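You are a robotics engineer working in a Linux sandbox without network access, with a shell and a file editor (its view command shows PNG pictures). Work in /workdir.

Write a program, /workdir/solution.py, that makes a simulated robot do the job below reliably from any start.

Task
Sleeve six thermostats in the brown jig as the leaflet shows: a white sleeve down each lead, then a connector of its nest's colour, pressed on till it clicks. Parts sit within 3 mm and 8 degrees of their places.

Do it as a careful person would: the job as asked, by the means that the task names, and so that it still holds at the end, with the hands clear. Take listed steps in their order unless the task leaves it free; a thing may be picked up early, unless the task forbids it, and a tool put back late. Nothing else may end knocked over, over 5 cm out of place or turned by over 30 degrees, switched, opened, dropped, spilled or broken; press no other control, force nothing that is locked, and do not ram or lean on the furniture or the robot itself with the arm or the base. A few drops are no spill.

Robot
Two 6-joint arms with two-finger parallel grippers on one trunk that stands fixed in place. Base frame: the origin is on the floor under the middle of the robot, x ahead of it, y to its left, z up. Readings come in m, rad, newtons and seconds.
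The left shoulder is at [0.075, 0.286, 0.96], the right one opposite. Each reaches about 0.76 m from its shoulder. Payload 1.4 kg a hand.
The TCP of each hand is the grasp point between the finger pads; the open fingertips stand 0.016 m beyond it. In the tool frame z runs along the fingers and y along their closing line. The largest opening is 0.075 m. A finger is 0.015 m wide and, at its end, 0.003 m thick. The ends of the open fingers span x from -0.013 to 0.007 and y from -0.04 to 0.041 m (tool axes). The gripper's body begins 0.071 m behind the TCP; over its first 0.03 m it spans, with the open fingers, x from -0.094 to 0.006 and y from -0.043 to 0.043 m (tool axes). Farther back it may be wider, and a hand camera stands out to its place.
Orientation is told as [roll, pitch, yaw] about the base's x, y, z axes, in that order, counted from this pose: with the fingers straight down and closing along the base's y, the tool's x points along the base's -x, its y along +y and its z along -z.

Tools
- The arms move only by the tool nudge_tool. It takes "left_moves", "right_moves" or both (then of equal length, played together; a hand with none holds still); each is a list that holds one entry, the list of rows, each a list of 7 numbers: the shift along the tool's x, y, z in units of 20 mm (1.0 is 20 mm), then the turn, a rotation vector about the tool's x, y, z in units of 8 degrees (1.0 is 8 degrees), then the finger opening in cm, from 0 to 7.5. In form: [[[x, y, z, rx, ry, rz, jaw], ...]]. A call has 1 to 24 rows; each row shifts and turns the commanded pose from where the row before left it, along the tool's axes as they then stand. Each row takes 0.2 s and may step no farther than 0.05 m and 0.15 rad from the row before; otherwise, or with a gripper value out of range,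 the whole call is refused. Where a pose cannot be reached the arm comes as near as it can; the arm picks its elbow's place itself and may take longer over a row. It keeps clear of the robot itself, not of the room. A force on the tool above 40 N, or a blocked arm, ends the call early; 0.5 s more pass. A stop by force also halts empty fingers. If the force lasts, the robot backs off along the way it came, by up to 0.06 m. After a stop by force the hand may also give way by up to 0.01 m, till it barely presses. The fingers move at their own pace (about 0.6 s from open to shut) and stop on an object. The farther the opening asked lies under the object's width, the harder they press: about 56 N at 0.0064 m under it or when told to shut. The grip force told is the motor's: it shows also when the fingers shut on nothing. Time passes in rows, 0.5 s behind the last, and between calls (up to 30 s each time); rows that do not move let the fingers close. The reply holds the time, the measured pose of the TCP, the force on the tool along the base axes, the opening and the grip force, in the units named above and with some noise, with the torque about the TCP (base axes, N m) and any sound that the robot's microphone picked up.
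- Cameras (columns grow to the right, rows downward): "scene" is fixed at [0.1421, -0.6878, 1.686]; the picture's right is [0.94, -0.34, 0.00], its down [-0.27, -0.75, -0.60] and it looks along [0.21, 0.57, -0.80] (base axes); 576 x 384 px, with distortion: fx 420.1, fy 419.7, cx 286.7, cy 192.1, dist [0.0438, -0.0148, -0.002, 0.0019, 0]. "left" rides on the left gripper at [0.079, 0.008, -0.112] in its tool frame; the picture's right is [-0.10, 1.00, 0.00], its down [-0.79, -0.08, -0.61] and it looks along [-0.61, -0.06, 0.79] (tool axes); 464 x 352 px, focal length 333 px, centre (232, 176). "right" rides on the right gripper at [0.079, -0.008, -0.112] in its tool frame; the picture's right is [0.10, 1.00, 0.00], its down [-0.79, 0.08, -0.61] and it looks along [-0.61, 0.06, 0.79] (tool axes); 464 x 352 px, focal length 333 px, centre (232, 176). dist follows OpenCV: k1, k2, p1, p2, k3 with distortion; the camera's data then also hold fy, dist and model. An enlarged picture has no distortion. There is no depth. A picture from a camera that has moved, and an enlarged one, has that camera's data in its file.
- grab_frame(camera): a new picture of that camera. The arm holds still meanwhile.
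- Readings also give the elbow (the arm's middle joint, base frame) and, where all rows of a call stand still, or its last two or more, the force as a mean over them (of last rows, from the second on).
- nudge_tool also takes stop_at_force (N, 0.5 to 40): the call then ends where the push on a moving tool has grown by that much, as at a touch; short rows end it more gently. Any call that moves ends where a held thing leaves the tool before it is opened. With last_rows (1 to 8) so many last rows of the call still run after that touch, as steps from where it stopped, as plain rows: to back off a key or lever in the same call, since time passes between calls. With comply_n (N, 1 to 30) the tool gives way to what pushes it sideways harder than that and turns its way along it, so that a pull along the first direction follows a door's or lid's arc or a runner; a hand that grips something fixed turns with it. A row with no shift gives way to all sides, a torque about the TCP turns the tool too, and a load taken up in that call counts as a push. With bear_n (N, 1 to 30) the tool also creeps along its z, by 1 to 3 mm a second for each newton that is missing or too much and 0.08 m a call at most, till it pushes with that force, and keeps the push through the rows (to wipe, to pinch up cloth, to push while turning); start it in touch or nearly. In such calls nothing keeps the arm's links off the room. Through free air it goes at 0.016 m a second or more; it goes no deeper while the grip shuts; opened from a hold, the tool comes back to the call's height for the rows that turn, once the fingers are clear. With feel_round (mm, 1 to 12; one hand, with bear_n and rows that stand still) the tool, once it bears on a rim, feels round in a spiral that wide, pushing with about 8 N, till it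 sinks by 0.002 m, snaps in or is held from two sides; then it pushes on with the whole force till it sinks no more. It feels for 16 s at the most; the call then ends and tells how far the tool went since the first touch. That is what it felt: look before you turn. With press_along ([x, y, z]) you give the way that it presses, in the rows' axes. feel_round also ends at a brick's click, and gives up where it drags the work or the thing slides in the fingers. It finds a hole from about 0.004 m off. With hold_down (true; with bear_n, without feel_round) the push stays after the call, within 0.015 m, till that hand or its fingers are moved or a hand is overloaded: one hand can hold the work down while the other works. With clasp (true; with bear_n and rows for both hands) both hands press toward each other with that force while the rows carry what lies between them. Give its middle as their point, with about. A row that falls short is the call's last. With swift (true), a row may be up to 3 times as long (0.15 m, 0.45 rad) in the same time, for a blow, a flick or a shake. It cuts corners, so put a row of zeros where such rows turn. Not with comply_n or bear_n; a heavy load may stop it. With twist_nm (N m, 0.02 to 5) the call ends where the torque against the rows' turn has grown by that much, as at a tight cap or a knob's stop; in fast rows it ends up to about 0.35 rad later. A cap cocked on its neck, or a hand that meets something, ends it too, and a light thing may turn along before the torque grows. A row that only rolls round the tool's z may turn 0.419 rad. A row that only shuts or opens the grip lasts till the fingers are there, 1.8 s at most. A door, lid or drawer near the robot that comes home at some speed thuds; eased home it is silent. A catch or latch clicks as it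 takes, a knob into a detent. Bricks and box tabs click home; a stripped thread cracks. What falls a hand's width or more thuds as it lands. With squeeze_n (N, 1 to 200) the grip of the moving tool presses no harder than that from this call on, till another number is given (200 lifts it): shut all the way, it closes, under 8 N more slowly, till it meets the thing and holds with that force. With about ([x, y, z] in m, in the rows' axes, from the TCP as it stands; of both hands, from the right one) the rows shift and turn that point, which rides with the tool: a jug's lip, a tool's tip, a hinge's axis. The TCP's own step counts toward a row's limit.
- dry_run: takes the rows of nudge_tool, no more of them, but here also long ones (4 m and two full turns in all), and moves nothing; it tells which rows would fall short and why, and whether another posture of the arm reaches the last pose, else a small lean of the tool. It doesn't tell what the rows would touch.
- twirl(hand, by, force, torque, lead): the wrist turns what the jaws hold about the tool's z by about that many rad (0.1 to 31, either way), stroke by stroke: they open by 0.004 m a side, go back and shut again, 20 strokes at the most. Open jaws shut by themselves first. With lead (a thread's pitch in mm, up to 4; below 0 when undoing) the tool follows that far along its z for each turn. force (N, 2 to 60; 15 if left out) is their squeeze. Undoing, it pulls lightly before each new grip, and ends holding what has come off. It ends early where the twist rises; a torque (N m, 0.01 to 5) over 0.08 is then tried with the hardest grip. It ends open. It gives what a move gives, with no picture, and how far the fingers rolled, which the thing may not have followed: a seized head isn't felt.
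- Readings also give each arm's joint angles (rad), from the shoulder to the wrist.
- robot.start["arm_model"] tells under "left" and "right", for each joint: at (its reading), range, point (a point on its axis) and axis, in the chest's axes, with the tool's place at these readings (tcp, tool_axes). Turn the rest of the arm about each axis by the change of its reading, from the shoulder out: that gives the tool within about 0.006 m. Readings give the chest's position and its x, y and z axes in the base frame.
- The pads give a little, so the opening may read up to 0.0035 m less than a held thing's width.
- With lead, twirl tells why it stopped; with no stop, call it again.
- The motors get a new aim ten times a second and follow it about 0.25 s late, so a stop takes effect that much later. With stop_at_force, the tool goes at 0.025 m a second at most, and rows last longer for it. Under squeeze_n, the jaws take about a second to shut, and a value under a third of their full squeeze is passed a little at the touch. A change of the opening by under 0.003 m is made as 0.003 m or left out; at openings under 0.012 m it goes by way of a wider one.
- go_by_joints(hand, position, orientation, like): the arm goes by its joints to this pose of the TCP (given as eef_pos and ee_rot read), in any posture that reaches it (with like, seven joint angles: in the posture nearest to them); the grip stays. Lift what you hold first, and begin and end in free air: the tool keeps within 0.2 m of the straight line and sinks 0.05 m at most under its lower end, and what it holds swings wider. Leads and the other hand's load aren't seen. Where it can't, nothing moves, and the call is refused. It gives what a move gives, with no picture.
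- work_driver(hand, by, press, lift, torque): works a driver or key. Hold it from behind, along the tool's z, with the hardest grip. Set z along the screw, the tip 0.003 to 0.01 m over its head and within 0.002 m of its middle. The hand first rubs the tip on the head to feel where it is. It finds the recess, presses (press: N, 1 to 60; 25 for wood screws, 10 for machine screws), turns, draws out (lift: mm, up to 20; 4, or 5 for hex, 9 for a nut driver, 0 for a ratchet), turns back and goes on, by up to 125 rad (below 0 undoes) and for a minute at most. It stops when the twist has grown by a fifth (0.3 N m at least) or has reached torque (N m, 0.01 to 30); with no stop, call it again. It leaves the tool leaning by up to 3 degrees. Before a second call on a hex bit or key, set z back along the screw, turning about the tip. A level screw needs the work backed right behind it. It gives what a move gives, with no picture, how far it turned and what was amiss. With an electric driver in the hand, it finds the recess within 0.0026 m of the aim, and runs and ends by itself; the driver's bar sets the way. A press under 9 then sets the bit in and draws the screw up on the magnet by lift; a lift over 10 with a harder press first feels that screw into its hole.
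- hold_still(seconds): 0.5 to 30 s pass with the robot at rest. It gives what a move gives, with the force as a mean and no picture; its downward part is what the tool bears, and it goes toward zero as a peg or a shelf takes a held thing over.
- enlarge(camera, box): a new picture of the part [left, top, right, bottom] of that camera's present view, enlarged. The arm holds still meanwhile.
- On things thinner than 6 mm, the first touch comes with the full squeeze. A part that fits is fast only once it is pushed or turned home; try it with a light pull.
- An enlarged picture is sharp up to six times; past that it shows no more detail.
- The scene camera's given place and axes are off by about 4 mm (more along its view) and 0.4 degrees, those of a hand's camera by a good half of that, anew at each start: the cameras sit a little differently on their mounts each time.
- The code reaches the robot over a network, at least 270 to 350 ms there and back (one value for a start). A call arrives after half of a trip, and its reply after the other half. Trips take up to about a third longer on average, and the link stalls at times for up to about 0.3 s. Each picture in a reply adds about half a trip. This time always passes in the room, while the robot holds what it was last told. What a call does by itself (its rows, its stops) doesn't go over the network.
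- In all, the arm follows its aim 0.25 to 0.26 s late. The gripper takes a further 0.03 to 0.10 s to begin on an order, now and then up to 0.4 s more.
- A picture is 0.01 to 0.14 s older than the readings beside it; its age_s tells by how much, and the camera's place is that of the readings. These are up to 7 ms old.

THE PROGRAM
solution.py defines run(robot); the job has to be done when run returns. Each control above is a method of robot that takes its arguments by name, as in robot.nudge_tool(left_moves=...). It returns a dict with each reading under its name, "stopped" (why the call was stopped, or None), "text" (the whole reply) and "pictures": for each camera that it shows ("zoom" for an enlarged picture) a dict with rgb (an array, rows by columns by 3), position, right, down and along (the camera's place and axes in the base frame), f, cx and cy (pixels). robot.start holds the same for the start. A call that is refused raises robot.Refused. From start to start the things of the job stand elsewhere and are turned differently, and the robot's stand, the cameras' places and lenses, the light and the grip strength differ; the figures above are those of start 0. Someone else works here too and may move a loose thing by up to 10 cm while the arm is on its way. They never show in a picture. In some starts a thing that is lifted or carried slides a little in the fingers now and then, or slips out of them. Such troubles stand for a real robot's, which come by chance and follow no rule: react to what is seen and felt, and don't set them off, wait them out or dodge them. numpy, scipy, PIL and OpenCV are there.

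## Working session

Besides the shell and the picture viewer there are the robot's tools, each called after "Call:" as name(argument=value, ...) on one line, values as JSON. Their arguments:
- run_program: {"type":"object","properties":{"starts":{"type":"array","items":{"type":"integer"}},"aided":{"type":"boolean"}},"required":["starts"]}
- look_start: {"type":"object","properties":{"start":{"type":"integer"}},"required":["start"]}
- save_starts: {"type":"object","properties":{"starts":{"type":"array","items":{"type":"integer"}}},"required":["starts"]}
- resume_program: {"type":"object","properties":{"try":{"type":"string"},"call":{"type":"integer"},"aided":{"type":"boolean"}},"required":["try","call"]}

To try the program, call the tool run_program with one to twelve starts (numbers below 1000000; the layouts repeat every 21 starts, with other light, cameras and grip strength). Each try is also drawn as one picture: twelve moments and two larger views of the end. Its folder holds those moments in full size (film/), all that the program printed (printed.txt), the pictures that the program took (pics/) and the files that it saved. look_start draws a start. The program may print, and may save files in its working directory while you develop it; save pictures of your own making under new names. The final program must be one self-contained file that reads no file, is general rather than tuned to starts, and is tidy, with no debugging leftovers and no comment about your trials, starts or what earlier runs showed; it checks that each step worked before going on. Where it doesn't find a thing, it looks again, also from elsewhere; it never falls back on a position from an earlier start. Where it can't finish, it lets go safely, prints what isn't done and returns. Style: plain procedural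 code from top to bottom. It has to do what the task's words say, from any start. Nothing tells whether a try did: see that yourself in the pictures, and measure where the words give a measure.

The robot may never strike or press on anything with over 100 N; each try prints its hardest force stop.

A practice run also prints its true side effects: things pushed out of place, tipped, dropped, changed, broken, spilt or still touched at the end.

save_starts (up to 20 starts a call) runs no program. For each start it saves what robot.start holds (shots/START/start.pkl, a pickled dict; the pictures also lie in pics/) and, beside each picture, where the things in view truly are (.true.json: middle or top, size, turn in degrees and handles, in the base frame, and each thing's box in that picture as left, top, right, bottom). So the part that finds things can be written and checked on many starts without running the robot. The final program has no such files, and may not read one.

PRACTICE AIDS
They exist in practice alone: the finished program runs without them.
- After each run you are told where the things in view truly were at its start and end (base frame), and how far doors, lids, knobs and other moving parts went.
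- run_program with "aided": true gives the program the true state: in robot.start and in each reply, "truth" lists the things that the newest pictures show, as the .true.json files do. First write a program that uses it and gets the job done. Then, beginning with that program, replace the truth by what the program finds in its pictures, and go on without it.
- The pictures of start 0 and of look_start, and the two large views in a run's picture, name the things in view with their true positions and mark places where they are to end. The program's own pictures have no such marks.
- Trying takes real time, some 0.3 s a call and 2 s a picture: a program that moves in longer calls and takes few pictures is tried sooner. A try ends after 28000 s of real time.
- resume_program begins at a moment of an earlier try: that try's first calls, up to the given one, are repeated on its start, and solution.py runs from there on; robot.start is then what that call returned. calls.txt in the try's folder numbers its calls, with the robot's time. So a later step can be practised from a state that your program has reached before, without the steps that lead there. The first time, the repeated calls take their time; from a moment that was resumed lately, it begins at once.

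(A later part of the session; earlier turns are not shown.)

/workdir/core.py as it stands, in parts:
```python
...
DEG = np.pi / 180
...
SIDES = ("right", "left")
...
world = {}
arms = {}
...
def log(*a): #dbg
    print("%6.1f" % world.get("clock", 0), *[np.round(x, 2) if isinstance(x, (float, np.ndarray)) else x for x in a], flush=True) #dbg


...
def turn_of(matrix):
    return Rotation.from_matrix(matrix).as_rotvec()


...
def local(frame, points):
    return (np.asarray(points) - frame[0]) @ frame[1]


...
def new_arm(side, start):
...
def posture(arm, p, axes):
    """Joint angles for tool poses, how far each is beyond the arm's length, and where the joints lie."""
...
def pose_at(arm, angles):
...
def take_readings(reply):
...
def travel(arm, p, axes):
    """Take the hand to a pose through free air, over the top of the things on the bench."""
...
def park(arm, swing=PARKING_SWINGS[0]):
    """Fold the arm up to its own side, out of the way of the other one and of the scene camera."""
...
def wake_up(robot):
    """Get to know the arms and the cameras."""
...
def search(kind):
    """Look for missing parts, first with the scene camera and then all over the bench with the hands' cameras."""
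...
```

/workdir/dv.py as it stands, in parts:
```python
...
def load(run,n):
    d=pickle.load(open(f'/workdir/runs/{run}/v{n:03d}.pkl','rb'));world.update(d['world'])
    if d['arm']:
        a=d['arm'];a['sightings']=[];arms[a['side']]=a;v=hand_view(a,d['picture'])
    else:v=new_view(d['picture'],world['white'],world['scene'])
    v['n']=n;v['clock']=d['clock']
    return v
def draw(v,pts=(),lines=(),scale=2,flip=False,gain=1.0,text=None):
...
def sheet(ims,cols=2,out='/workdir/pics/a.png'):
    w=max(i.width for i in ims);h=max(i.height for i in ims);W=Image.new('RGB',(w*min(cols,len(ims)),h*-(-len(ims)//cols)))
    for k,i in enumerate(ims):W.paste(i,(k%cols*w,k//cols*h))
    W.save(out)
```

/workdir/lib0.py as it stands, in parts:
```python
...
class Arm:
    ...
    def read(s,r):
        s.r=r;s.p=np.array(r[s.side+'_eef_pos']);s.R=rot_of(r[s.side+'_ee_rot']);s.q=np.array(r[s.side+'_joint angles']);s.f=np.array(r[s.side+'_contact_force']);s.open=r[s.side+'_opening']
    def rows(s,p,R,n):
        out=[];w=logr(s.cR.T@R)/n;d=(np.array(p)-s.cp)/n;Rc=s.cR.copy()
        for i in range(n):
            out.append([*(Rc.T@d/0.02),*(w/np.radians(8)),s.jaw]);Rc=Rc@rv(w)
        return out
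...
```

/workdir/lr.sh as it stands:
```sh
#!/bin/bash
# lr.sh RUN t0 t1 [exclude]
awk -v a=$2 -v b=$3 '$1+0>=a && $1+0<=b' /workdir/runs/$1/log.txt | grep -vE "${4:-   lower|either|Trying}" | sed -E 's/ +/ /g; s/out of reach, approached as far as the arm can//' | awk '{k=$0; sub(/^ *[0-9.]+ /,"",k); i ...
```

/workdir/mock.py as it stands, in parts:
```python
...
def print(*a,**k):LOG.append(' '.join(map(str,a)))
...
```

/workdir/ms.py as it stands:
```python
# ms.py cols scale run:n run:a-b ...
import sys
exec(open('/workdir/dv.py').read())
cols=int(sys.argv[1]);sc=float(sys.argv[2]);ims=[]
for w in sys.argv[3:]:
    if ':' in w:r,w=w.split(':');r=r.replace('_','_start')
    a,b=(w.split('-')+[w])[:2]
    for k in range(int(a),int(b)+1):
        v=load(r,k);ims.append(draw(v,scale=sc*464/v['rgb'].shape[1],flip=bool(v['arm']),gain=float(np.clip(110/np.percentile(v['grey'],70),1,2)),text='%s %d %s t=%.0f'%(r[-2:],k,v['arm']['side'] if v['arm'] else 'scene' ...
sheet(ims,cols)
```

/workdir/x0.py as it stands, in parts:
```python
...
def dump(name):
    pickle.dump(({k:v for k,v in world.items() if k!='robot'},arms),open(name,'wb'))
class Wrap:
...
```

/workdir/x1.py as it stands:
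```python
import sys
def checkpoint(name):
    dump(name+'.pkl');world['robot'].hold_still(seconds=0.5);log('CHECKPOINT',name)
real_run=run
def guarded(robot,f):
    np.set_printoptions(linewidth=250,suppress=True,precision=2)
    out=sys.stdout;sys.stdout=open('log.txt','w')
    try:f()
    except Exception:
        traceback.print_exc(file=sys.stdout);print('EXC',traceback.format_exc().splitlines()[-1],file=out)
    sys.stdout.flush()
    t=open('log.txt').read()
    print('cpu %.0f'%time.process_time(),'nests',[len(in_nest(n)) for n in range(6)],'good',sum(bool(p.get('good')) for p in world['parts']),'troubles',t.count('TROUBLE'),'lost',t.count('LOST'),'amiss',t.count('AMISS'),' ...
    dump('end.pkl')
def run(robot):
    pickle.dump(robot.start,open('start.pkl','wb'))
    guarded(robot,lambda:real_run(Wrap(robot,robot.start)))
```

```bash
cd /workdir && cat build.py && cat > x5.py <<'E'
def dry(arm,poses):
    aim=arm['aim'];rows=[]
    for p,axes in poses:
        rows.append([*local(aim,p)/0.02,*turn_of(aim[1].T@axes)/(8*DEG),5.0]);aim=(p,axes)
    return world['robot'].r.dry_run(**{arm['side']+'_moves':[np.array(rows,float).tolist()]})
def job(robot):
    wake_up(Wrap(robot,robot.start))
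    for a in arms.values():a['aim']=a['reading']
    L,R=arms['left'],arms['right']
    park(R,1.6)
    for lift,bend,pitch in ((39,43,67),(46,59,20),(10,60,60),(20,30,90),(60,40,80),(70,10,90),(0,90,60)):
        travel(L,*pose_at(L,np.array([-30,lift,bend,pitch,0,0])*DEG)) if lift<50 else None
        try:r=dry(L,[pose_at(L,np.array([s,lift,bend,pitch,0,0])*DEG) for s in range(-40,-112,-3)])
        except Exception as e:print(e);continue
        print(lift,bend,pitch,{k:v for k,v in r.items() if k not in('pictures',)} if lift==39 else r['text'][:700])
def run(robot):
    guarded(robot,lambda:job(robot))
E
python3 build.py x0.py x1.py x5.py
```

```text
import sys,glob,re
final='final' in sys.argv
extra=[a for a in sys.argv[1:] if a.endswith('.py')]
files=sorted(glob.glob('/workdir/src/*.py'))
txt=''.join(open(f).read() for f in files)
if final: txt=''.join(l for l in txt.splitlines(True) if not l.rstrip().endswith('#dbg'))
open('/workdir/core.py','w').write(txt)
for e in extra: txt+='\n\n'+open(e).read()
if 'core' not in sys.argv: open('/workdir/solution.py','w').write(txt)
compile(txt,'solution.py','exec')
```

Call:
run_program(starts=[7])

```text
start 7: the program ran to its end; ended at 22 s after 13 calls; force stops 0; side effects: none; picture: runs/031_start7/film.png
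truly, at the start (base frame, m): stiff-lead thermostat middle [0.29, -0.164, 0.787], turned 11.0 degrees; short sleeve middle [0.264, -0.495, 0.777], turned -135.0 degrees; stiff-lead thermostat middle [0.537, -0.147, 0.787], turned 94.0 degrees; short sleeve middle [0.235, -0.525, 0.777], turned -135.0 degrees; stiff-lead thermostat middle [0.456, -0.055, 0.787], turned 6.0 degrees; short sleeve middle [0.205, -0.554, 0.777], turned -135.0 degrees; stiff-lead thermostat middle [0.583, -0.271, 0.787], turned 112.0 degrees; short sleeve middle [0.296, -0.526, 0.777], turned -135.0 degrees; stiff-lead thermostat middle [0.64, -0.006, 0.787], turned 114.0 degrees; short sleeve middle [0.266, -0.556, 0.777], turned -135.0 degrees; stiff-lead thermostat middle [0.516, 0.013, 0.787], turned 106.0 degrees; short sleeve middle [0.236, -0.585, 0.777], turned -135.0 degrees; red connector middle [0.434, -0.234, 0.759], turned -176.0 degrees; blue connector middle [0.19, -0.577, 0.745], turned -44.0 degrees; yellow connector middle [0.389, -0.37, 0.745], turned -105.0 degrees; blue connector middle [0.219, -0.298, 0.745], turned 141.0 degrees
truly, at the end (base frame, m): stiff-lead thermostat middle [0.29, -0.164, 0.787], turned 11.0 degrees; short sleeve middle [0.264, -0.495, 0.777], turned -135.0 degrees; stiff-lead thermostat middle [0.537, -0.147, 0.787], turned 94.0 degrees; short sleeve middle [0.235, -0.525, 0.777], turned -135.0 degrees; stiff-lead thermostat middle [0.456, -0.055, 0.787], turned 6.0 degrees; short sleeve middle [0.205, -0.554, 0.777], turned -135.0 degrees; stiff-lead thermostat middle [0.583, -0.271, 0.787], turned 112.0 degrees; short sleeve middle [0.296, -0.526, 0.777], turned -135.0 degrees; stiff-lead thermostat middle [0.64, -0.006, 0.787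], turned 114.0 degrees; short sleeve middle [0.266, -0.556, 0.777], turned -135.0 degrees; stiff-lead thermostat middle [0.516, 0.013, 0.787], turned 106.0 degrees; short sleeve middle [0.236, -0.585, 0.777], turned -135.0 degrees; red connector middle [0.434, -0.234, 0.759], turned -176.0 degrees; yellow connector middle [0.389, -0.37, 0.745], turned -105.0 degrees; blue connector middle [0.219, -0.298, 0.745], turned 141.0 degrees; red connector middle [0.462, -0.418, 0.745], turned 27.0 degrees
cpu 1 nests [0, 0, 0, 0, 0, 0] good 0 troubles 0 lost 0 amiss 0 clock 22 aside 0
```

```bash
cd /workdir && cut -c1-1500 runs/031_start7/log.txt
```

```text
39 43 67 {'stopped': None, 'text': 'left hand would fall short: row 14, 15, 16, 17, 18, 19, 20, 21, 22, 23, 24 (row 14: the arm would meet the other arm; short by 0.006 m and 0.017 rad; no clear posture reaches the last pose from here)', 'left hand would fall short': 'row 14, 15, 16, 17, 18, 19, 20, 21, 22, 23, 24 (row 14: the arm would meet the other arm; short by 0.006 m and 0.017 rad; no clear posture reaches the last pose from here)'}
46 59 20 left hand would fall short: row 15, 16, 17, 18, 19, 20, 21, 22, 23, 24 (row 15: the arm would meet the other arm; short by 0.031 m and 0.052 rad; no clear posture reaches the last pose from here)
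10 60 60 left hand would fall short: row 14, 15, 16, 17, 18, 19, 20, 21, 22, 23, 24 (row 14: the arm would meet the other arm; short by 0.025 m and 0.052 rad; no clear posture reaches the last pose from here)
20 30 90 left hand would fall short: row 20, 21, 22, 23, 24 (row 20: the arm would meet the robot's body; short by 0.014 m and 0.035 rad; no clear posture reaches the last pose from here)
60 40 80 left hand would fall short: row 11, 12, 13, 14, 15, 16, 17, 18, 19, 20, 21, 22, 23, 24 (row 11: the arm would meet the robot's body; short by 0.011 m and 0.017 rad; no clear posture reaches the last pose from here)
70 10 90 left hand would fall short: row 13, 14, 15, 16, 17, 18, 19, 20, 21, 22, 23, 24 (row 13: the arm would meet the robot's body; short by 0.029 m and 0.052 rad; no clear posture reaches the last pose from here)
0 90 60 left hand would fall short: row 19, 20, 21, 22, 23, 24 (row 19: the arm would meet the robot's body; short by 0.005 m and 0.017 rad; no clear posture reaches the last pose from here)
```

```bash
cd /workdir && cat > x5.py <<'E'
def run(robot):
    np.set_printoptions(linewidth=250,suppress=True,precision=3)
    st=pickle.load(open('/workdir/runs/030_start7/start.pkl','rb'))
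    for side in SIDES: arms[side]=new_arm(side,st)
    take_readings(robot.start)
    for a in arms.values():
        ang,_,j=posture(a,*a['reading']);print(a['side'],ang/DEG,a['reading'][0],j,robot.start[a['side']+'_joint angles'],robot.start[a['side']+'_elbow'])
    robot.grab_frame(camera='scene')
E
python3 build.py x0.py x1.py x5.py
```

```text
(no output)
```

Call:
resume_program(try="030_start7", call=677)

```text
start 7: the program ran to its end; ended at 1142 s after 1 calls; force stops 0; side effects: sl sleeve2 is still touched; picture: runs/032_start7/film.png
truly, at the start (base frame, m): stiff-lead thermostat middle [0.29, -0.164, 0.787], turned 11.0 degrees; short sleeve middle [0.264, -0.495, 0.777], turned -135.0 degrees; stiff-lead thermostat middle [0.537, -0.147, 0.787], turned 94.0 degrees; short sleeve middle [0.235, -0.525, 0.777], turned -135.0 degrees; stiff-lead thermostat middle [0.456, -0.055, 0.787], turned 6.0 degrees; short sleeve middle [0.205, -0.554, 0.777], turned -135.0 degrees; stiff-lead thermostat middle [0.583, -0.271, 0.787], turned 112.0 degrees; short sleeve middle [0.296, -0.526, 0.777], turned -135.0 degrees; stiff-lead thermostat middle [0.64, -0.006, 0.787], turned 114.0 degrees; short sleeve middle [0.266, -0.556, 0.777], turned -135.0 degrees; stiff-lead thermostat middle [0.516, 0.013, 0.787], turned 106.0 degrees; short sleeve middle [0.236, -0.585, 0.777], turned -135.0 degrees; red connector middle [0.434, -0.234, 0.759], turned -176.0 degrees; blue connector middle [0.19, -0.577, 0.745], turned -44.0 degrees; yellow connector middle [0.389, -0.37, 0.745], turned -105.0 degrees; blue connector middle [0.219, -0.298, 0.745], turned 141.0 degrees
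truly, at the end (base frame, m): stiff-lead thermostat middle [0.362, -0.325, 0.796], turned -135.0 degrees; short sleeve middle [0.428, -0.257, 0.791], turned -105.0 degrees; stiff-lead thermostat middle [0.462, -0.223, 0.796], turned -135.0 degrees; short sleeve middle [0.462, -0.223, 0.791], turned -125.0 degrees; stiff-lead thermostat middle [0.328, -0.358, 0.796], turned -136.0 degrees; short sleeve middle [0.295, -0.397, 0.895], turned -76.0 degrees; stiff-lead thermostat middle [0.395, -0.291, 0.796], turned -135.0 degrees; short sleeve middle [0.396, -0.291, 0.791], turned -130.0 degrees; stiff-lead thermostat middle [0.293, -0.393, 0.796], turned -135.0 degrees; short sleeve middle [0.362, -0.325, 0.791], turned -153.0 degrees; stiff-lead thermostat middle [0.428, -0.257, 0.796], turned -135.0 degrees; red connector middle [0.376, -0.147, 0.744], turned 123.0 degrees; yellow connector middle [0.389, -0.37, 0.745], turned -105.0 degrees; blue connector middle [0.252, -0.271, 0.744], turned 2.0 degrees; red connector middle [0.462, -0.418, 0.745], turned 27.0 degrees; sleeving leaflet middle [0.589, -0.494, 0.873], turned -135.0 degrees
right [-29.123  -8.496 117.902  58.611  23.234 -68.677] [ 0.295 -0.399  0.896] {'shoulder': array([ 0.077, -0.31 ,  0.96 ]), 'elbow': array([ 0.043, -0.291,  1.221]), 'knuckle': array([ 0.251, -0.407,  1.137]), 'wrist': array([ 0.265, -0.414,  1.065]), 'across': array([ 0.487,  0.874, -0.   ]), 'pivot': array([ 0.855, -0.476,  0.208])} [-0.51, -0.148, 0.0, 2.299, 0.782, 1.164, -1.199] [0.0431, -0.2908, 1.2211]
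left [-91.832   5.947  79.06   79.871  34.808 -48.338] [ 0.117 -0.032  1.015] {'shoulder': array([0.059, 0.28 , 0.96 ]), 'elbow': array([0.058, 0.253, 1.222]), 'knuckle': array([0.05 , 0.002, 1.244]), 'wrist': array([ 0.05 , -0.018,  1.173]), 'across': array([ 0.999, -0.032,  0.   ]), 'pivot': array([-0.031, -0.965,  0.261])} [1.602, 0.103, 0.0, 1.621, 1.152, 2.178, 0.843] [0.058, 0.2528, 1.2231]
```

```bash
cd /workdir && W=150 N=60 ./lr.sh 030_start7 1157 1260 "either|hardest" | awk '/lower/{c++; if(c%4)next}1'; echo; W=150 N=90 ./lr.sh 030_start7 1260 1900 "lower|either|hardest|   lead| over |foot|press|line up|examined"
```

```text
1157.4 TROUBLE: the sleeve could not be fitted
1157.4 ASIDE sleeve [ 203.83 -562.16 747.01]
1169.7 lower [-0.05 1.27 14.34] 2.06 [-0.3 -0.1 2.9]
1174.6 lower [0.93 0.94 9.4 ] 5.06 [-2.7 4.4 17. ]
1190.2 lower [1. 2.12 5.44] 8.96 [-4.3 6.1 33.1]
1192.6 STOPPED right stopped in row 2 (right hand): the force on the tool passed its limit at 42 N (the readings are from after the stop); the command
1207.3 verify thermostat 183 [0.74 0.74 0. ] -0.16 0.92 None
1207.3 VERIFIED thermostat 4 [np.True_]
1211.6 verify thermostat 185 [0.21 0.67 0. ] 0.48 0.91 None
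1211.6 VERIFIED thermostat 5 [np.True_]
1216.7 holder 187 [1.19 2.17] 0.82
1216.7 TAKE sleeve None right cost 0.56 pitch 25.0 grip [ 0. 0. 38.] 25.0
1230.3 line up 188 [ 0.76 -1.16 0. ] 0.85
1235.6 shut sleeve 4.3
1238.2 FIT sleeve 4 0.61 25.34
1253.7 lead 190 1.06 0.86 end True -2.93 0.66
1253.7 lead 189 0.47 0.87 end True -0.74 0.75
1253.7 over 189 part 0.03 4.5 -0.3 0.85
1253.7 over 190 part 2.24 0.29 0.04 0.51
1253.7 foot [ 0.64 1.86 16.32] [ 0.19 -0.2 ]
1259.7 lead 191 1.22 0.88 end True -1.81 0.75
1259.7 over 191 part -0.83 0.29 -0.03 0.84
1259.7 over 192 part -0.85 1.66 0.09 0.88
1259.7 foot [-0.47 -0.9 4.64] [ 0.22 -0.22]

1277.4 on lead? [ 0.51 0.23 -7.89]
1298.1 verify sleeve 198 0.91 0.54
1298.1 VERIFIED sleeve 4 [np.True_]
1302.7 holder 200 [1.05 1.84] 0.87
1302.7 TAKE sleeve None right cost 0.79 pitch 17.5 grip [ 0. 0. 38.] 25.0
1321.7 shut sleeve 4.3
1324.1 FIT sleeve 5 0.74 17.59
1335.3 TROUBLE in fit: the end of the sleeve does not show
1337.5 FIT sleeve 5 1.74 17.59
1343.3 TROUBLE in fit: the end of the sleeve does not show
1345.5 FIT sleeve 5 2.74 17.59
1353.7 TROUBLE in fit: the end of the sleeve does not show
1356.0 FIT sleeve 5 3.74 17.59
1366.0 TROUBLE in fit: the end of the sleeve does not show
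1368.2 TROUBLE: the sleeve could not be fitted
1368.2 ASIDE sleeve [ 206.76 -566.92 747. ]
1400.7 verify thermostat 212 [0.62 0.22 0. ] 0.76 0.94 None
1400.7 VERIFIED thermostat 5 [np.True_]
1407.3 holder 214 [ 0.59 -0.11] 0.71
1407.3 TAKE sleeve None right cost 0.79 pitch 17.5 grip [ 0. 0. 38.] 25.0
1419.0 shut sleeve 3.9
1421.3 FIT sleeve 5 0.7 17.61
1432.3 TROUBLE in fit: the end of the sleeve does not show
1434.6 FIT sleeve 5 1.7 17.61
1439.8 STOPPED left stopped in row 10 (left hand): the arm was blocked (forearm on the robot's body); the commanded pose is now the measured one [-0.4
1439.8 TROUBLE in fit: the left arm was stopped on its way
1441.0 FIT sleeve 5 2.7 17.61
1444.9 STOPPED left stopped in row 3 (left hand): the arm was blocked (forearm on the robot's body); the commanded pose is now the measured one [ 3.9 
1444.9 TROUBLE in fit: the left arm was stopped on its way
1446.1 FIT sleeve 5 3.7 17.61
1450.1 STOPPED left stopped in row 3 (left hand): the arm was blocked (forearm on the robot's body); the commanded pose is now the measured one [ 4. -
1450.1 TROUBLE in fit: the left arm was stopped on its way
1451.4 TROUBLE: the sleeve could not be fitted
1451.4 ASIDE sleeve [ 202.98 -563.46 747. ]
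1484.4 verify thermostat 219 [0.57 0.23 0. ] 0.92 0.94 None
1484.4 VERIFIED thermostat 5 [np.True_]
1489.4 holder 221 [3.9 4.98] 0.78
1489.4 TAKE sleeve None right cost 0.79 pitch 17.5 grip [ 0. 0. 38.] 25.0
1503.1 TROUBLE: the sleeve is not between the fingers
1507.5 holder 224 [4.76 1.27] 0.6
1507.5 TAKE sleeve None right cost 0.72 pitch 25.0 grip [ 0. 0. 38.] 25.0
1518.8 TROUBLE: the sleeve is not between the fingers
1523.3 holder 227 [2.77 3.46] 0.82
1523.3 TAKE sleeve None right cost 1.14 pitch 10.0 grip [ 0. 0. 54.] 25.0
1534.4 TROUBLE: the sleeve is not between the fingers
1538.6 holder 230 [3.47 0.74] 0.63
1538.6 TAKE sleeve None right cost 1.2 pitch 47.5 grip [ 0. 0. 46.] 25.0
1547.9 TROUBLE: the sleeve is not between the fingers
1547.9 SEARCH sleeve
1560.5 gone connector yellow [ 406.98 -354.73 744.5 ]
1560.5 gone thermostat yellow [273.97 79.61 747. ]
1560.5 gone thermostat yellow [298.85 84.22 747. ]
1560.5 gone thermostat yellow [241.19 37.76 747. ]
1626.1 SEARCH sleeve
1702.0 CHECKPOINT connector
1709.8 TAKE connector yellow right cost 0.0 pitch -15.0 grip [13.01 -0. 18.86] 20.0
1726.3 touch [0.04 0.79 3.83]
1728.7 shut connector 8.2
1731.1 held 279 [-0.44 -0.33 0.07] 0.97
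1731.1 FIT connector 2 0.0 74.83
1747.6 TROUBLE in fit: the lead does not show
1749.7 FIT connector 2 1.0 74.83
1752.7 TROUBLE in fit: the lead does not show
1754.9 FIT connector 2 2.0 74.83
1785.5 on lead? [-0.81 1.07 -1.27]
1795.4 STOPPED right stopped in row 3 (right hand): the force on the tool passed its limit at 40 N (the readings are from after the stop); the command
1807.8 verify connector 297 [0. 0. 0.] 0.0 0.0 False
1812.2 verify connector 299 [0. 0. 0.] 0.0 0.0 False
1816.5 gone thermostat yellow [225.72 17.64 747. ]
1816.5 verify connector 301 [0. 0. 0.] 0.0 0.0 False
1816.5 AMISS connector 2 [None, None, None]
1820.6 TAKE connector blue right cost 0.0 pitch -15.0 grip [-13.01 0. 18.86] 20.0
1833.4 touch [ 0.2 -0.82 4.01]
1838.2 shut connector 7.8
1840.6 held 305 [-0.47 -0.44 -0.09] 0.95
1840.6 FIT connector 1 0.0 75.08
1872.0 on lead? [ 1.06 -0.77 -2.49]
1894.0 verify connector 317 [-0.09 -0.42 0.63] 0.0 0.96 True
1894.0 VERIFIED connector 1 [np.True_]
1898.7 TAKE connector red right cost 0.0 pitch -15.0 grip [-13.01 0. 18.86] 20.0
```

```bash
cd /workdir && python3 build.py x0.py x1.py; W=110 N=60 ./lr.sh 030_start7 1324 1368 "lower|either|hardest"; W=130 N=60 ./lr.sh 030_start7 1735 1800 "lower|either|hardest"; python3 ms.py 4 0.69 030_7:178-181 202-209
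```

```text
1324.1 FIT sleeve 5 0.74 17.59
1335.3 lead 204 -0.69 0.78 end True 3.23 0.63
1335.3 lead 203 -0.78 0.79 end True 5.82 0.52
1335.3 over 203 part -2.04 -11.54 0.0 0.34
1335.3 TROUBLE in fit: the end of the sleeve does not show
1337.5 FIT sleeve 5 1.74 17.59
1343.3 lead 206 3.36 0.91 end True 5.68 0.71
1343.3 lead 205 -1.0 0.8 end True 5.79 0.52
1343.3 over 205 part -2.46 -11.55 0.0 0.34
1343.3 TROUBLE in fit: the end of the sleeve does not show
1345.5 FIT sleeve 5 2.74 17.59
1353.7 lead 208 1.57 0.7 end True -2.23 0.54
1353.7 lead 207 -0.55 0.8 end True -0.83 0.55
1353.7 over 207 part 0.42 -11.13 0.0 0.2
1353.7 TROUBLE in fit: the end of the sleeve does not show
1356.0 FIT sleeve 5 3.74 17.59
1366.0 lead 210 0.01 0.83 end True 2.81 0.62
1366.0 lead 209 -0.55 0.81 end True 5.85 0.57
1366.0 over 209 part -2.26 -11.55 0.0 0.3
1366.0 TROUBLE in fit: the end of the sleeve does not show
1747.6 TROUBLE in fit: the lead does not show
1749.7 FIT connector 2 1.0 74.83
1752.7 TROUBLE in fit: the lead does not show
1754.9 FIT connector 2 2.0 74.83
1764.0 lead 285 1.74 0.86 end True 0.45 0.72
1764.0 lead 284 1.29 0.75 end True -1.47 0.55
1764.0 over 284 part -0.84 -1.78 0.0 0.81
1764.0 over 285 part -0.71 -1.17 8.44 0.82
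1764.0 foot [-0.99 -0.34 11.91] [ 11.91 -10.21]
1770.3 lead 286 2.01 0.62 end True -2.79 0.58
1770.3 over 286 part -0.84 -2.21 0.0 0.71
1770.3 over 287 part -1.27 -2.62 0.0 0.56
1770.3 foot [-0.74 2.83 2.48] [ 2.8 -1.55]
1775.7 lead 288 1.03 0.62 end True -2.9 0.59
1775.7 over 288 part 0.87 -1.16 0.0 0.78
1775.7 over 289 part 0.74 0.32 0.0 0.55
1775.7 foot [0.42 4.87 5.33] [ 1.69 -2.43]
1785.5 lead 290 -0.07 0.72 end False -1.44 0.66
1785.5 over 290 part 1.17 1.43 0.0 0.73
1785.5 over 291 part 1.3 1.65 -2.21 0.54
1785.5 foot [-0.81 1.07 -1.27] [ 0.61 -0.34]
1785.5 on lead? [-0.81 1.07 -1.27]
1788.0 press 292 7.0 [-1.41 0.66 -1.54] [0.29 0.09 0. ] 0.55 [ 0.5 7.1 23.2] 36.29
1790.1 press 293 10.0 [-3.02 0.99 -1.72] [0.91 0.3 0. ] 0.55 [ 3.1 11.2 29.7] 38.38
1791.6 press 294 13.0 [-2.86 1.14 -1.6 ] [0.88 0.29 0. ] 0.56 [ 3.1 11.1 30. ] 41.15
1793.7 press 295 16.0 [-3. 2.06 -1.51] [1.01 0.33 0. ] 0.57 [ 2.7 11.2 33.6] 44.38
1795.4 STOPPED right stopped in row 3 (right hand): the force on the tool passed its limit at 40 N (the readings are from after th
```

View /workdir/pics/a.png

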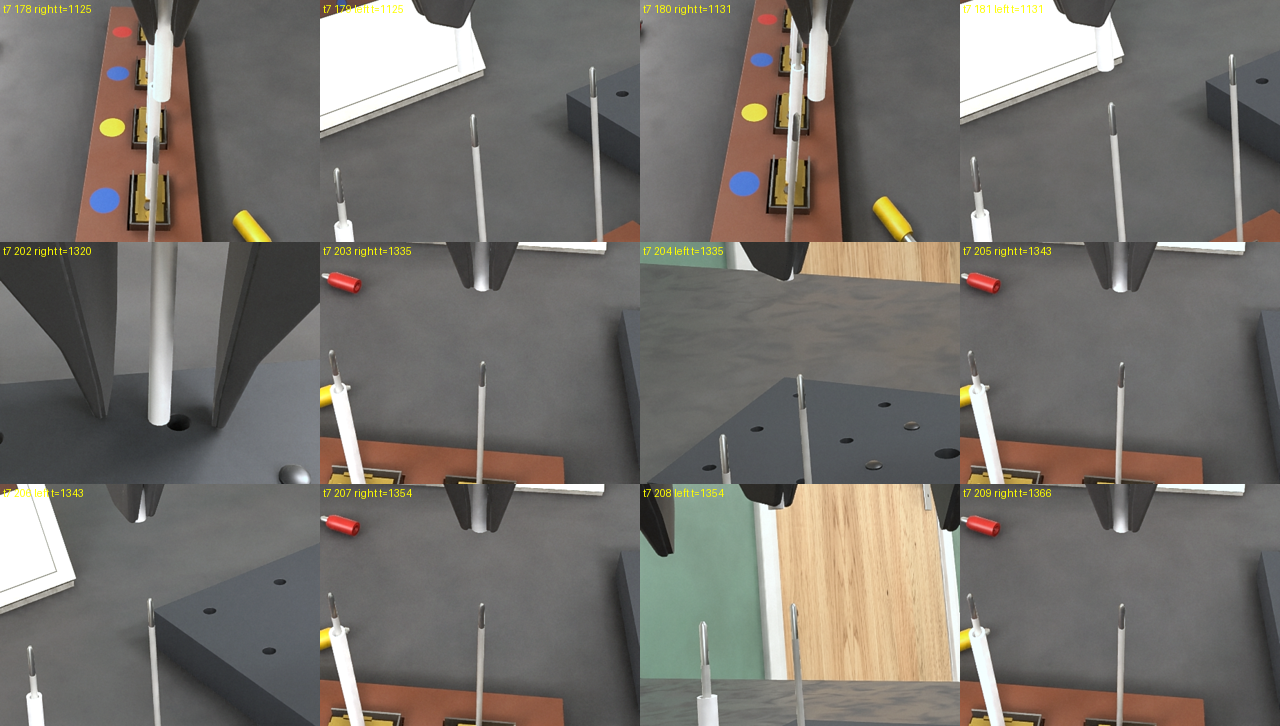

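```bash
cd /workdir && cat > tr.py <<'E'
# tr.py RUNPREFIX pattern count_back cols scale [max] : montage of the pictures taken just before each log line that matches
import sys,glob,re
exec(open('/workdir/dv.py').read())
pre,pat,back,cols,sc=sys.argv[1],sys.argv[2],int(sys.argv[3]),int(sys.argv[4]),float(sys.argv[5])
sel=eval(sys.argv[6]) if len(sys.argv)>6 else None
ims=[];k=0
for d in sorted(glob.glob(f'/workdir/runs/{pre}*')):
    run=d.split('/')[-1]
    ts=[float(l.split()[0]) for l in open(d+'/log.txt') if re.search(pat,l)]
    if not ts:continue
    try:clocks=pickle.load(open(d+'/clocks.pk','rb'))
    except Exception:
        clocks={int(f[-7:-4]):pickle.load(open(f,'rb'))['clock'] for f in glob.glob(d+'/v*.pkl')};pickle.dump(clocks,open(d+'/clocks.pk','wb'))
    for t in ts:
        ns=sorted(n for n,c in clocks.items() if c is not None and c<=t+0.06)[-back:]
        print(k,run[4:],t,ns,end='; ')
        if sel is None or k in sel:
          for n in ns:
            v=load(run,n);ims.append(draw(v,scale=sc*464/v['rgb'].shape[1],flip=bool(v['arm']),gain=float(np.clip(110/np.percentile(v['grey'],70),1,2)),text='%s %d %s'%(run[9:],n,v['arm']['side'] if v['arm'] else 'scene')))
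        k+=1
sheet(ims,cols)
E
python3 tr.py 030 "lead does not show" 2 6 0.46 "range(0,30,2)"
```

```text
0 start10 1761.8 [251, 252]; 1 start10 1767.0 [253, 254]; 2 start10 1772.3 [255, 256]; 3 start10 1777.9 [257, 258]; 4 start11 1542.0 [233, 234]; 5 start11 1810.1 [266, 267]; 6 start11 1815.6 [268, 269]; 7 start11 1821.1 [270, 271]; 8 start11 1826.5 [272, 273]; 9 start12 2152.3 [295, 296]; 10 start12 2159.5 [297, 298]; 11 start12 2166.4 [299, 300]; 12 start12 2174.0 [301, 302]; 13 start3 1762.3 [245, 246]; 14 start3 1842.7 [256, 257]; 15 start3 1848.0 [258, 259]; 16 start3 1855.7 [260, 261]; 17 start3 1862.7 [262, 263]; 18 start3 2059.7 [287, 288]; 19 start3 2067.6 [289, 290]; 20 start3 2078.5 [291, 292]; 21 start3 2086.3 [293, 294]; 22 start7 1747.6 [280, 281]; 23 start7 1752.7 [282, 283]; 24 start7 2028.1 [339, 340]; 25 start7 2033.0 [341, 342]; 26 start7 2143.4 [363, 364]; 27 start7 2163.5 [365, 366]; 28 start7 2169.3 [367, 368]; 29 start7 2176.9 [369, 370]; 
```

View /workdir/pics/a.png

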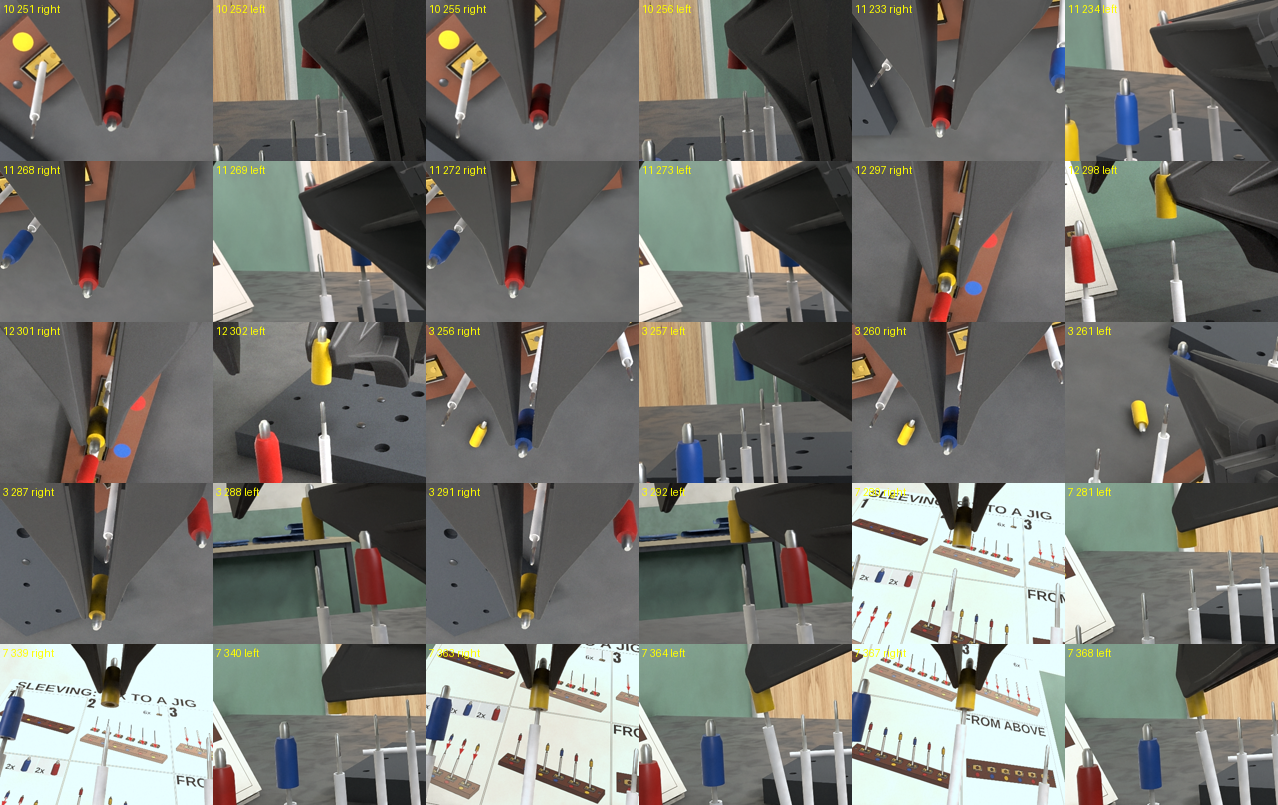

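```bash
cd /workdir && python3 - <<'E'
import glob,re
for d in sorted(glob.glob('runs/030*')):
    out=[];cur=None
    for l in open(d+'/log.txt'):
        w=l.split()
        if len(w)<2:continue
        if w[1]=='FIT' and w[2]=='connector':out.append('|n%s p%.0f'%(w[3],float(w[5])));cur=1
        elif 'TROUBLE in fit' in l and cur:out.append('x:'+w[-3][:4]+w[-2][:3] if 0 else 'X('+' '.join(w[4:7])+')')
        elif 'VERIFIED connector' in l:out.append('OK')
        elif 'AMISS connector' in l:out.append('AMISS')
        elif 'CHECKPOINT' in l:pass
    print(d[9:],' '.join(out).replace('the ','').replace(' does',''))
E
python3 ms.py 3 0.92 030_7:280 282 339 341 363-364
```

```text
start0 |n2 p75 OK |n0 p75 OK |n5 p75 AMISS OK |n1 p75 OK |n4 p75 OK |n3 p-83 OK OK OK OK OK OK OK
start10 |n2 p84 X(a part slipped) |n0 p82 OK |n1 p75 AMISS OK |n4 p-67 X(lead) |n4 p-67 X(lead) |n4 p-67 X(lead) |n4 p-67 X(lead) |n3 p-68 OK |n2 p74 AMISS OK |n4 p75 OK OK OK OK OK OK
start11 |n1 p75 OK |n2 p67 OK |n3 p75 OK |n0 p-75 X(no free way) |n0 p-75 X(no free way) |n0 p-75 X(no free way) |n4 p-75 X(lead) |n5 p67 OK |n0 p-75 X(lead) |n0 p-75 X(lead) |n0 p-75 X(lead) |n0 p-75 X(lead) |n0 p75 OK |n4 p-67 X(no second camera) |n4 p-67 X(left arm) |n4 p-67 X(left arm) |n4 p-67 X(no second camera) |n4 p60 OK OK OK OK OK OK OK
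start12 |n2 p75 X(connector did) |n0 p75 OK |n1 p75 OK |n4 p74 OK |n3 p75 AMISS OK |n5 p-67 X(lead) |n5 p-67 X(lead) |n5 p-67 X(lead) |n5 p-67 X(lead) |n2 p75 OK |n5 p75 AMISS OK OK OK OK OK OK OK
start14 |n0 p75 OK |n2 p75 OK |n1 p75 OK |n4 p75 OK |n5 p-67 OK OK OK OK OK OK
start3 |n2 p75 X(end of) |n5 p75 X(connector did) |n1 p75 OK |n0 p75 OK |n5 p-68 X(lead) |n3 p-68 X(lead) |n3 p-68 X(lead) |n3 p-68 X(lead) |n3 p-68 X(lead) |n4 p75 OK |n5 p-83 X(lead) |n5 p-83 X(lead) |n5 p-83 X(lead) |n5 p-83 X(lead) |n3 p75 OK |n2 p75 OK |n5 p75 OK OK OK OK OK OK OK
start5 |n2 p83 OK |n0 p75 OK |n4 p75 OK |n3 p-67 X(no second camera) |n3 p-67 X(no second camera) |n3 p-67 X(no second camera) |n3 p-67 X(no second camera) |n5 p75 OK |n3 p75 OK OK OK OK OK OK
start7 |n2 p75 X(lead) |n2 p75 X(lead) |n2 p75 AMISS |n1 p75 OK |n0 p75 OK |n2 p83 X(lead) |n2 p83 X(lead) |n2 p83 AMISS |n2 p67 X(lead) |n2 p67 X(lead) |n2 p67 X(lead) |n2 p67 X(lead) |n4 p82 OK OK OK OK
```

View /workdir/pics/a.png

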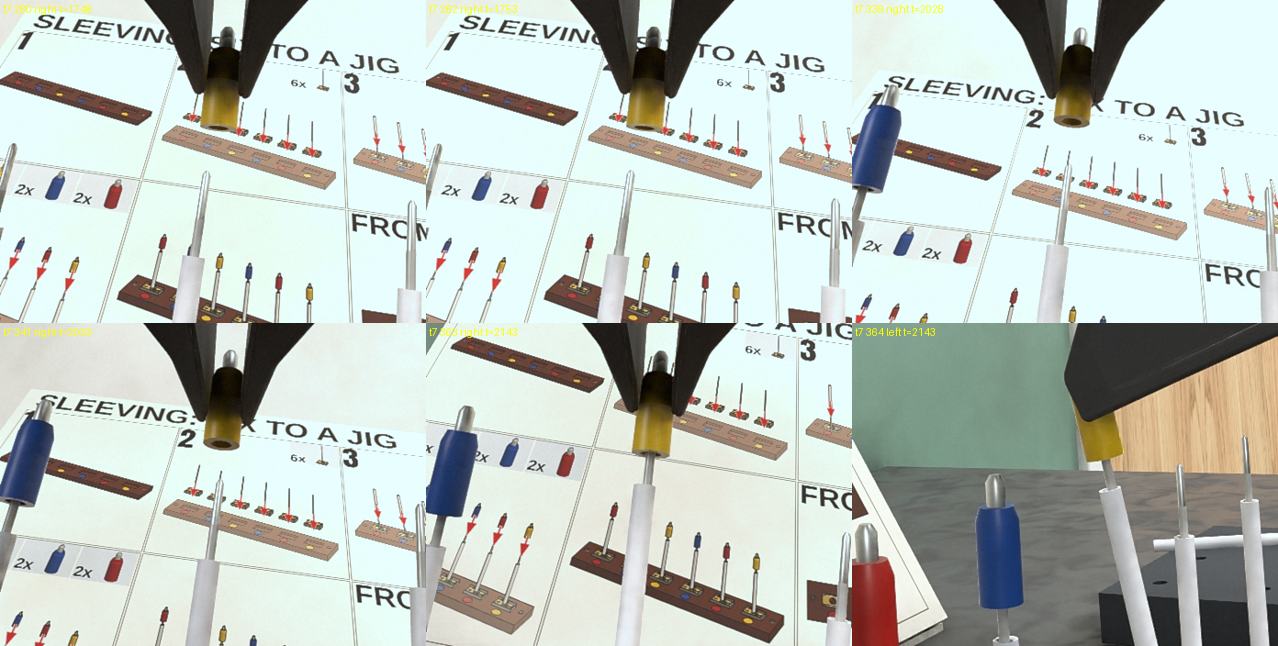

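```bash
cd /workdir && python3 ms.py 4 0.69 030_7:281 283 285 287-292 295 297 340; W=130 N=60 ./lr.sh 030_start7 2033 2100 "lower|either|hardest"; grep -a "lower" runs/030_start7/log.txt | awk '$1>1775 && $1<1786' | cut -c1-100
```

```text
2033.0 TROUBLE in fit: the lead does not show
2035.1 FIT connector 2 2.58 82.51
2040.3 lead 344 3.24 0.82 end True -3.05 0.81
2040.3 lead 343 -0.88 0.6 end True 5.57 0.62
2040.3 over 343 part 0.99 5.88 0.0 0.85
2040.3 over 344 part 0.18 -6.94 -3.94 0.84
2040.3 foot [-0.52 1.47 12.83] [-5.65 4.8 ]
2046.5 lead 345 -1.07 0.7 end True -3.83 0.68
2046.5 over 345 part 0.02 -3.98 0.0 0.78
2046.5 over 346 part 0.74 -4.75 1.55 0.72
2046.5 foot [ 1.4 0.45 -0.17] [ 0.67 -0.57]
2052.3 lead 347 -1.42 0.67 end True -3.61 0.59
2052.3 over 347 part 0.38 1.1 0.0 0.79
2052.3 over 348 part -0.14 -1.15 4.49 0.86
2052.3 foot [-0.9 0.58 4.78] [ 6.72 -5.85]
2067.8 lead 349 -0.94 0.68 end False -5.77 0.61
2067.8 over 349 part -0.73 -0.8 0.0 0.82
2067.8 over 350 part -1.09 -2.71 3.96 0.73
2067.8 foot [-0.21 -0.1 -5.51] [ 4.9 -5.31]
2067.8 on lead? [-0.21 -0.1 -5.51]
2070.6 press 351 7.0 [ -1.47 0.78 -10.34] [0.19 0.06 0. ] 0.59 [ 0.2 2.8 14.1] 7.55
2072.3 press 352 11.0 [ -2.6 1.42 -14.24] [1.48 0.46 0. ] 0.53 [-0.2 8. 20.4] 14.16
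2085.8 verify connector 354 [0. 0. 0.] 0.0 0.0 True
2090.3 verify connector 356 [-0.04 0.06 -9.62] 0.0 0.0 True
2094.6 verify connector 358 [0. 0. 0.] 0.0 0.0 True
2094.6 AMISS connector 2 [None, None, None]
2098.7 examined connector yellow [ 328.35 -231.74 744.5 ] 137.17 0.0 0.85
2098.7 TAKE connector yellow right cost 0.29 pitch -22.5 grip [-13.08 -0. 20.47] 20.0
1781.8    lower [-4.07  2.85  0.07] 6.72 [-1.1  3.7  3.9]
1783.1    lower [-2.18  3.28 -0.16] 8.12 [ 0.8  1.3 -2.1]
1784.3    lower [-1.54  2.86 -1.77] 8.02 [-1.5  1.   4.4]
1785.5    lower [-2.02  0.6  -2.94] 8.22 [-0.3  6.4 18.4]
```

View /workdir/pics/a.png

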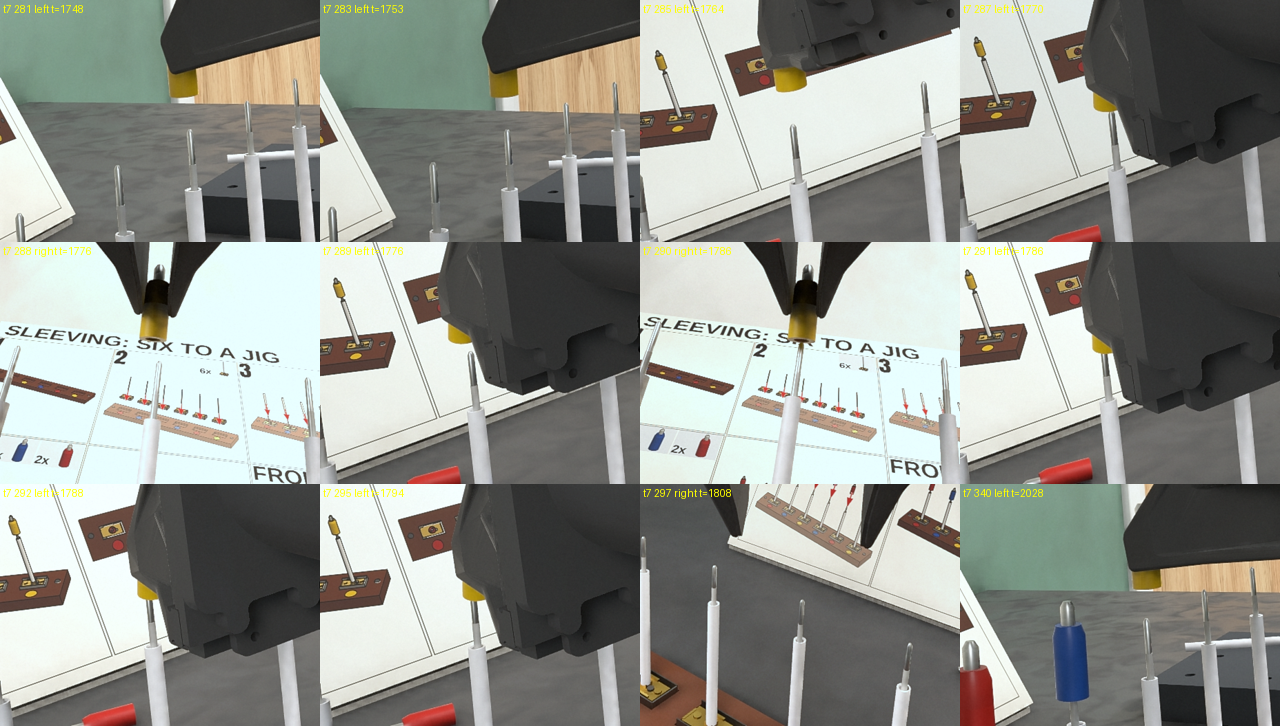

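```bash
cd /workdir && python3 ms.py 4 0.69 030_7:343-354; grep -ah "on lead?" runs/030*/log.txt | awk '$1>1400' | sed -E 's/.*\[(.*)\]/\1/' | awk '{printf "%s ", $3}'
```

```text
-2.48 -1.94 -4.51 -2.89 -3.1 -2.83 -2.03 -3.37 -2.45 -2.64 -3.5 -4.86 -3.35 -3.1 -8.03 0.47 -3.67 -2.67 -2.7 -3.31 -2.42 -1.68 -9.09 -2.77 -3.37 -2.81 -2.66 -3.3 6.55 -3.78 -2.66 -3.89 -2.13 -2.13 -3.48 -8.42 -11.74 -9.21 -2.46 -2.29 -2.26 -3.14 -3.91 -1.27 -2.49 -2.22 -5.51 -2.82 
```

View /workdir/pics/a.png

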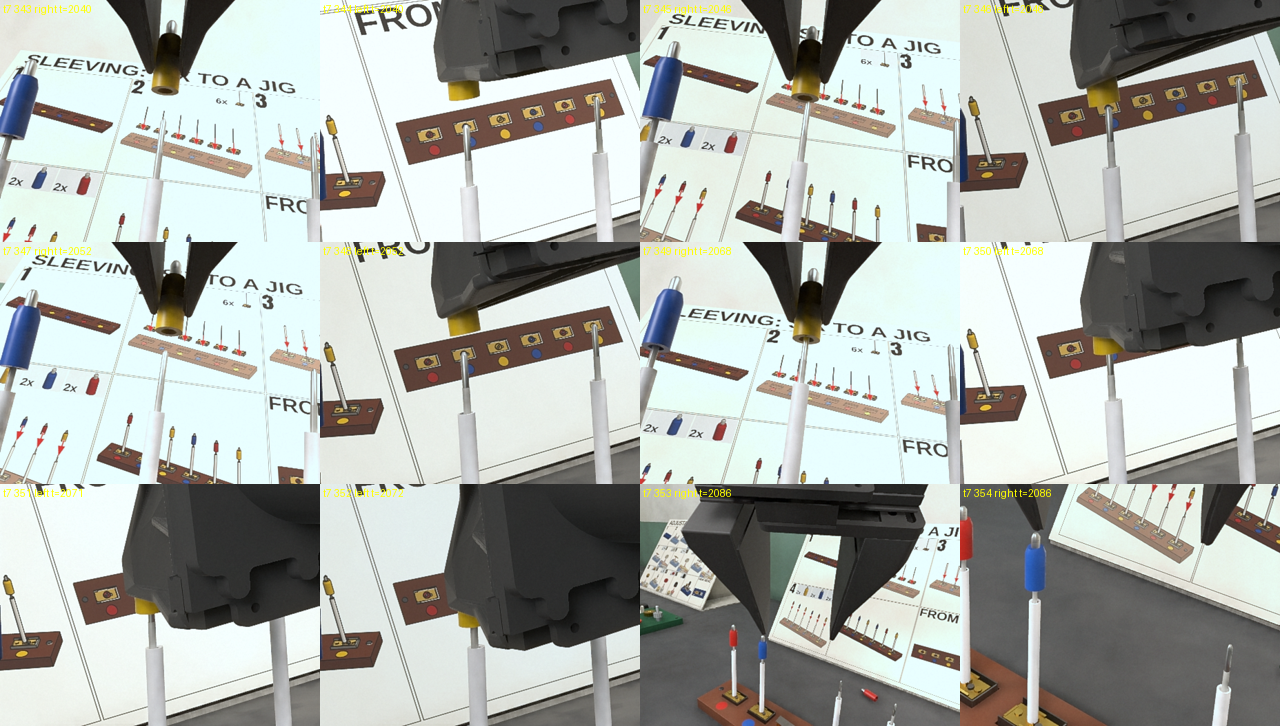

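```bash
cd /workdir && python3 - <<'E'
import glob,re
for d in sorted(glob.glob('runs/030*')):
    out=[];cur=None;k=0
    for l in open(d+'/log.txt'):
        w=l.split()
        if len(w)<2:continue
        if w[1]=='FIT':cur=w[2];k=0;out.append('|') if cur=='connector' and (not out or out[-1]!='|') else None
        elif w[1]=='over' and cur=='connector':
            k+=1
            if k%2==0:out.append('%.0f'%float(w[6]))
        elif 'AMISS connector' in l:out.append('AMISS')
    print(d[9:],' '.join(out))
E
grep -a -B1 -A0 "AMISS connector" runs/030*/log.txt | grep verify | cut -c9-130; for r in 0:1700:2300; do :; done; grep -a -n "AMISS connector" runs/030*/log.txt | cut -c6-80
```

```text
start0 | 0 2 -0 | -1 0 -1 | -1 1 -1 AMISS | -1 -1 -0 | -0 -0 -0 | 1 1 0
start10 | -4 2 2 2 | 0 -0 0 | 0 0 1 AMISS | -5 1 2 2 1 | 0 -1 0 AMISS | -1 -1 -1
start11 | -3 -1 -1 | -2 -4 3 | -1 -1 -1 | 2 1 2 | -2 -1 -1 | -3 2 1
start12 | -0 0 0 | -2 -1 -2 | 1 0 1 | -0 -1 -1 | 1 -0 -1 AMISS | -2 -0 -0 | 1 2 -0 AMISS
start14 | -2 -1 -0 -1 | -1 1 -1 | -0 0 1 | -3 -1 2 | -0 -2
start3 | -0 | -0 -10 -7 -4 | -1 -1 -1 -0 | -1 -0 -1 -1 | -1 -1 -1 -1 | 0 1 1 | -1 1 1 | -2 -0 -2
start5 | -2 -1 -1 1 | -3 1 -1 | -1 -0 -1 | 0 -0 -1 | -2 -1 -1
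start7 | 8 0 0 -2 AMISS | 1 -1 -1 | -1 0 -0 | -4 2 4 4 AMISS | -1 -1 0
_start0/log.txt-1632.4   verify connector 236 [-0.34 -0.69  4.74] 0.0 0.94 False
_start10/log.txt-1662.8   verify connector 241 [0.16 0.04 4.96] 0.0 0.95 False
_start10/log.txt-2053.5   verify connector 302 [0.28 0.07 2.94] 0.0 0.9 False
_start12/log.txt-2055.6   verify connector 286 [ 0.26 -0.23  4.22] 0.0 0.97 False
_start12/log.txt-2431.8   verify connector 340 [-0.35  0.08  5.88] 0.0 0.9 False
_start7/log.txt-1816.5   verify connector 301 [0. 0. 0.] 0.0 0.0 False
_start7/log.txt-2094.6   verify connector 358 [0. 0. 0.] 0.0 0.0 True
030_start0/log.txt:617:1632.4 AMISS connector 5 [np.False_, np.False_, np.F
030_start10/log.txt:590:1662.8 AMISS connector 1 [np.False_, np.False_, np.
030_start10/log.txt:739:2053.5 AMISS connector 2 [np.False_, np.False_, np.
030_start12/log.txt:757:2055.6 AMISS connector 3 [np.False_, np.False_, np.
030_start12/log.txt:900:2431.8 AMISS connector 5 [np.False_, np.False_, np.
030_start7/log.txt:906:1816.5 AMISS connector 2 [None, None, None]
030_start7/log.txt:1167:2094.6 AMISS connector 2 [None, None, None]
```

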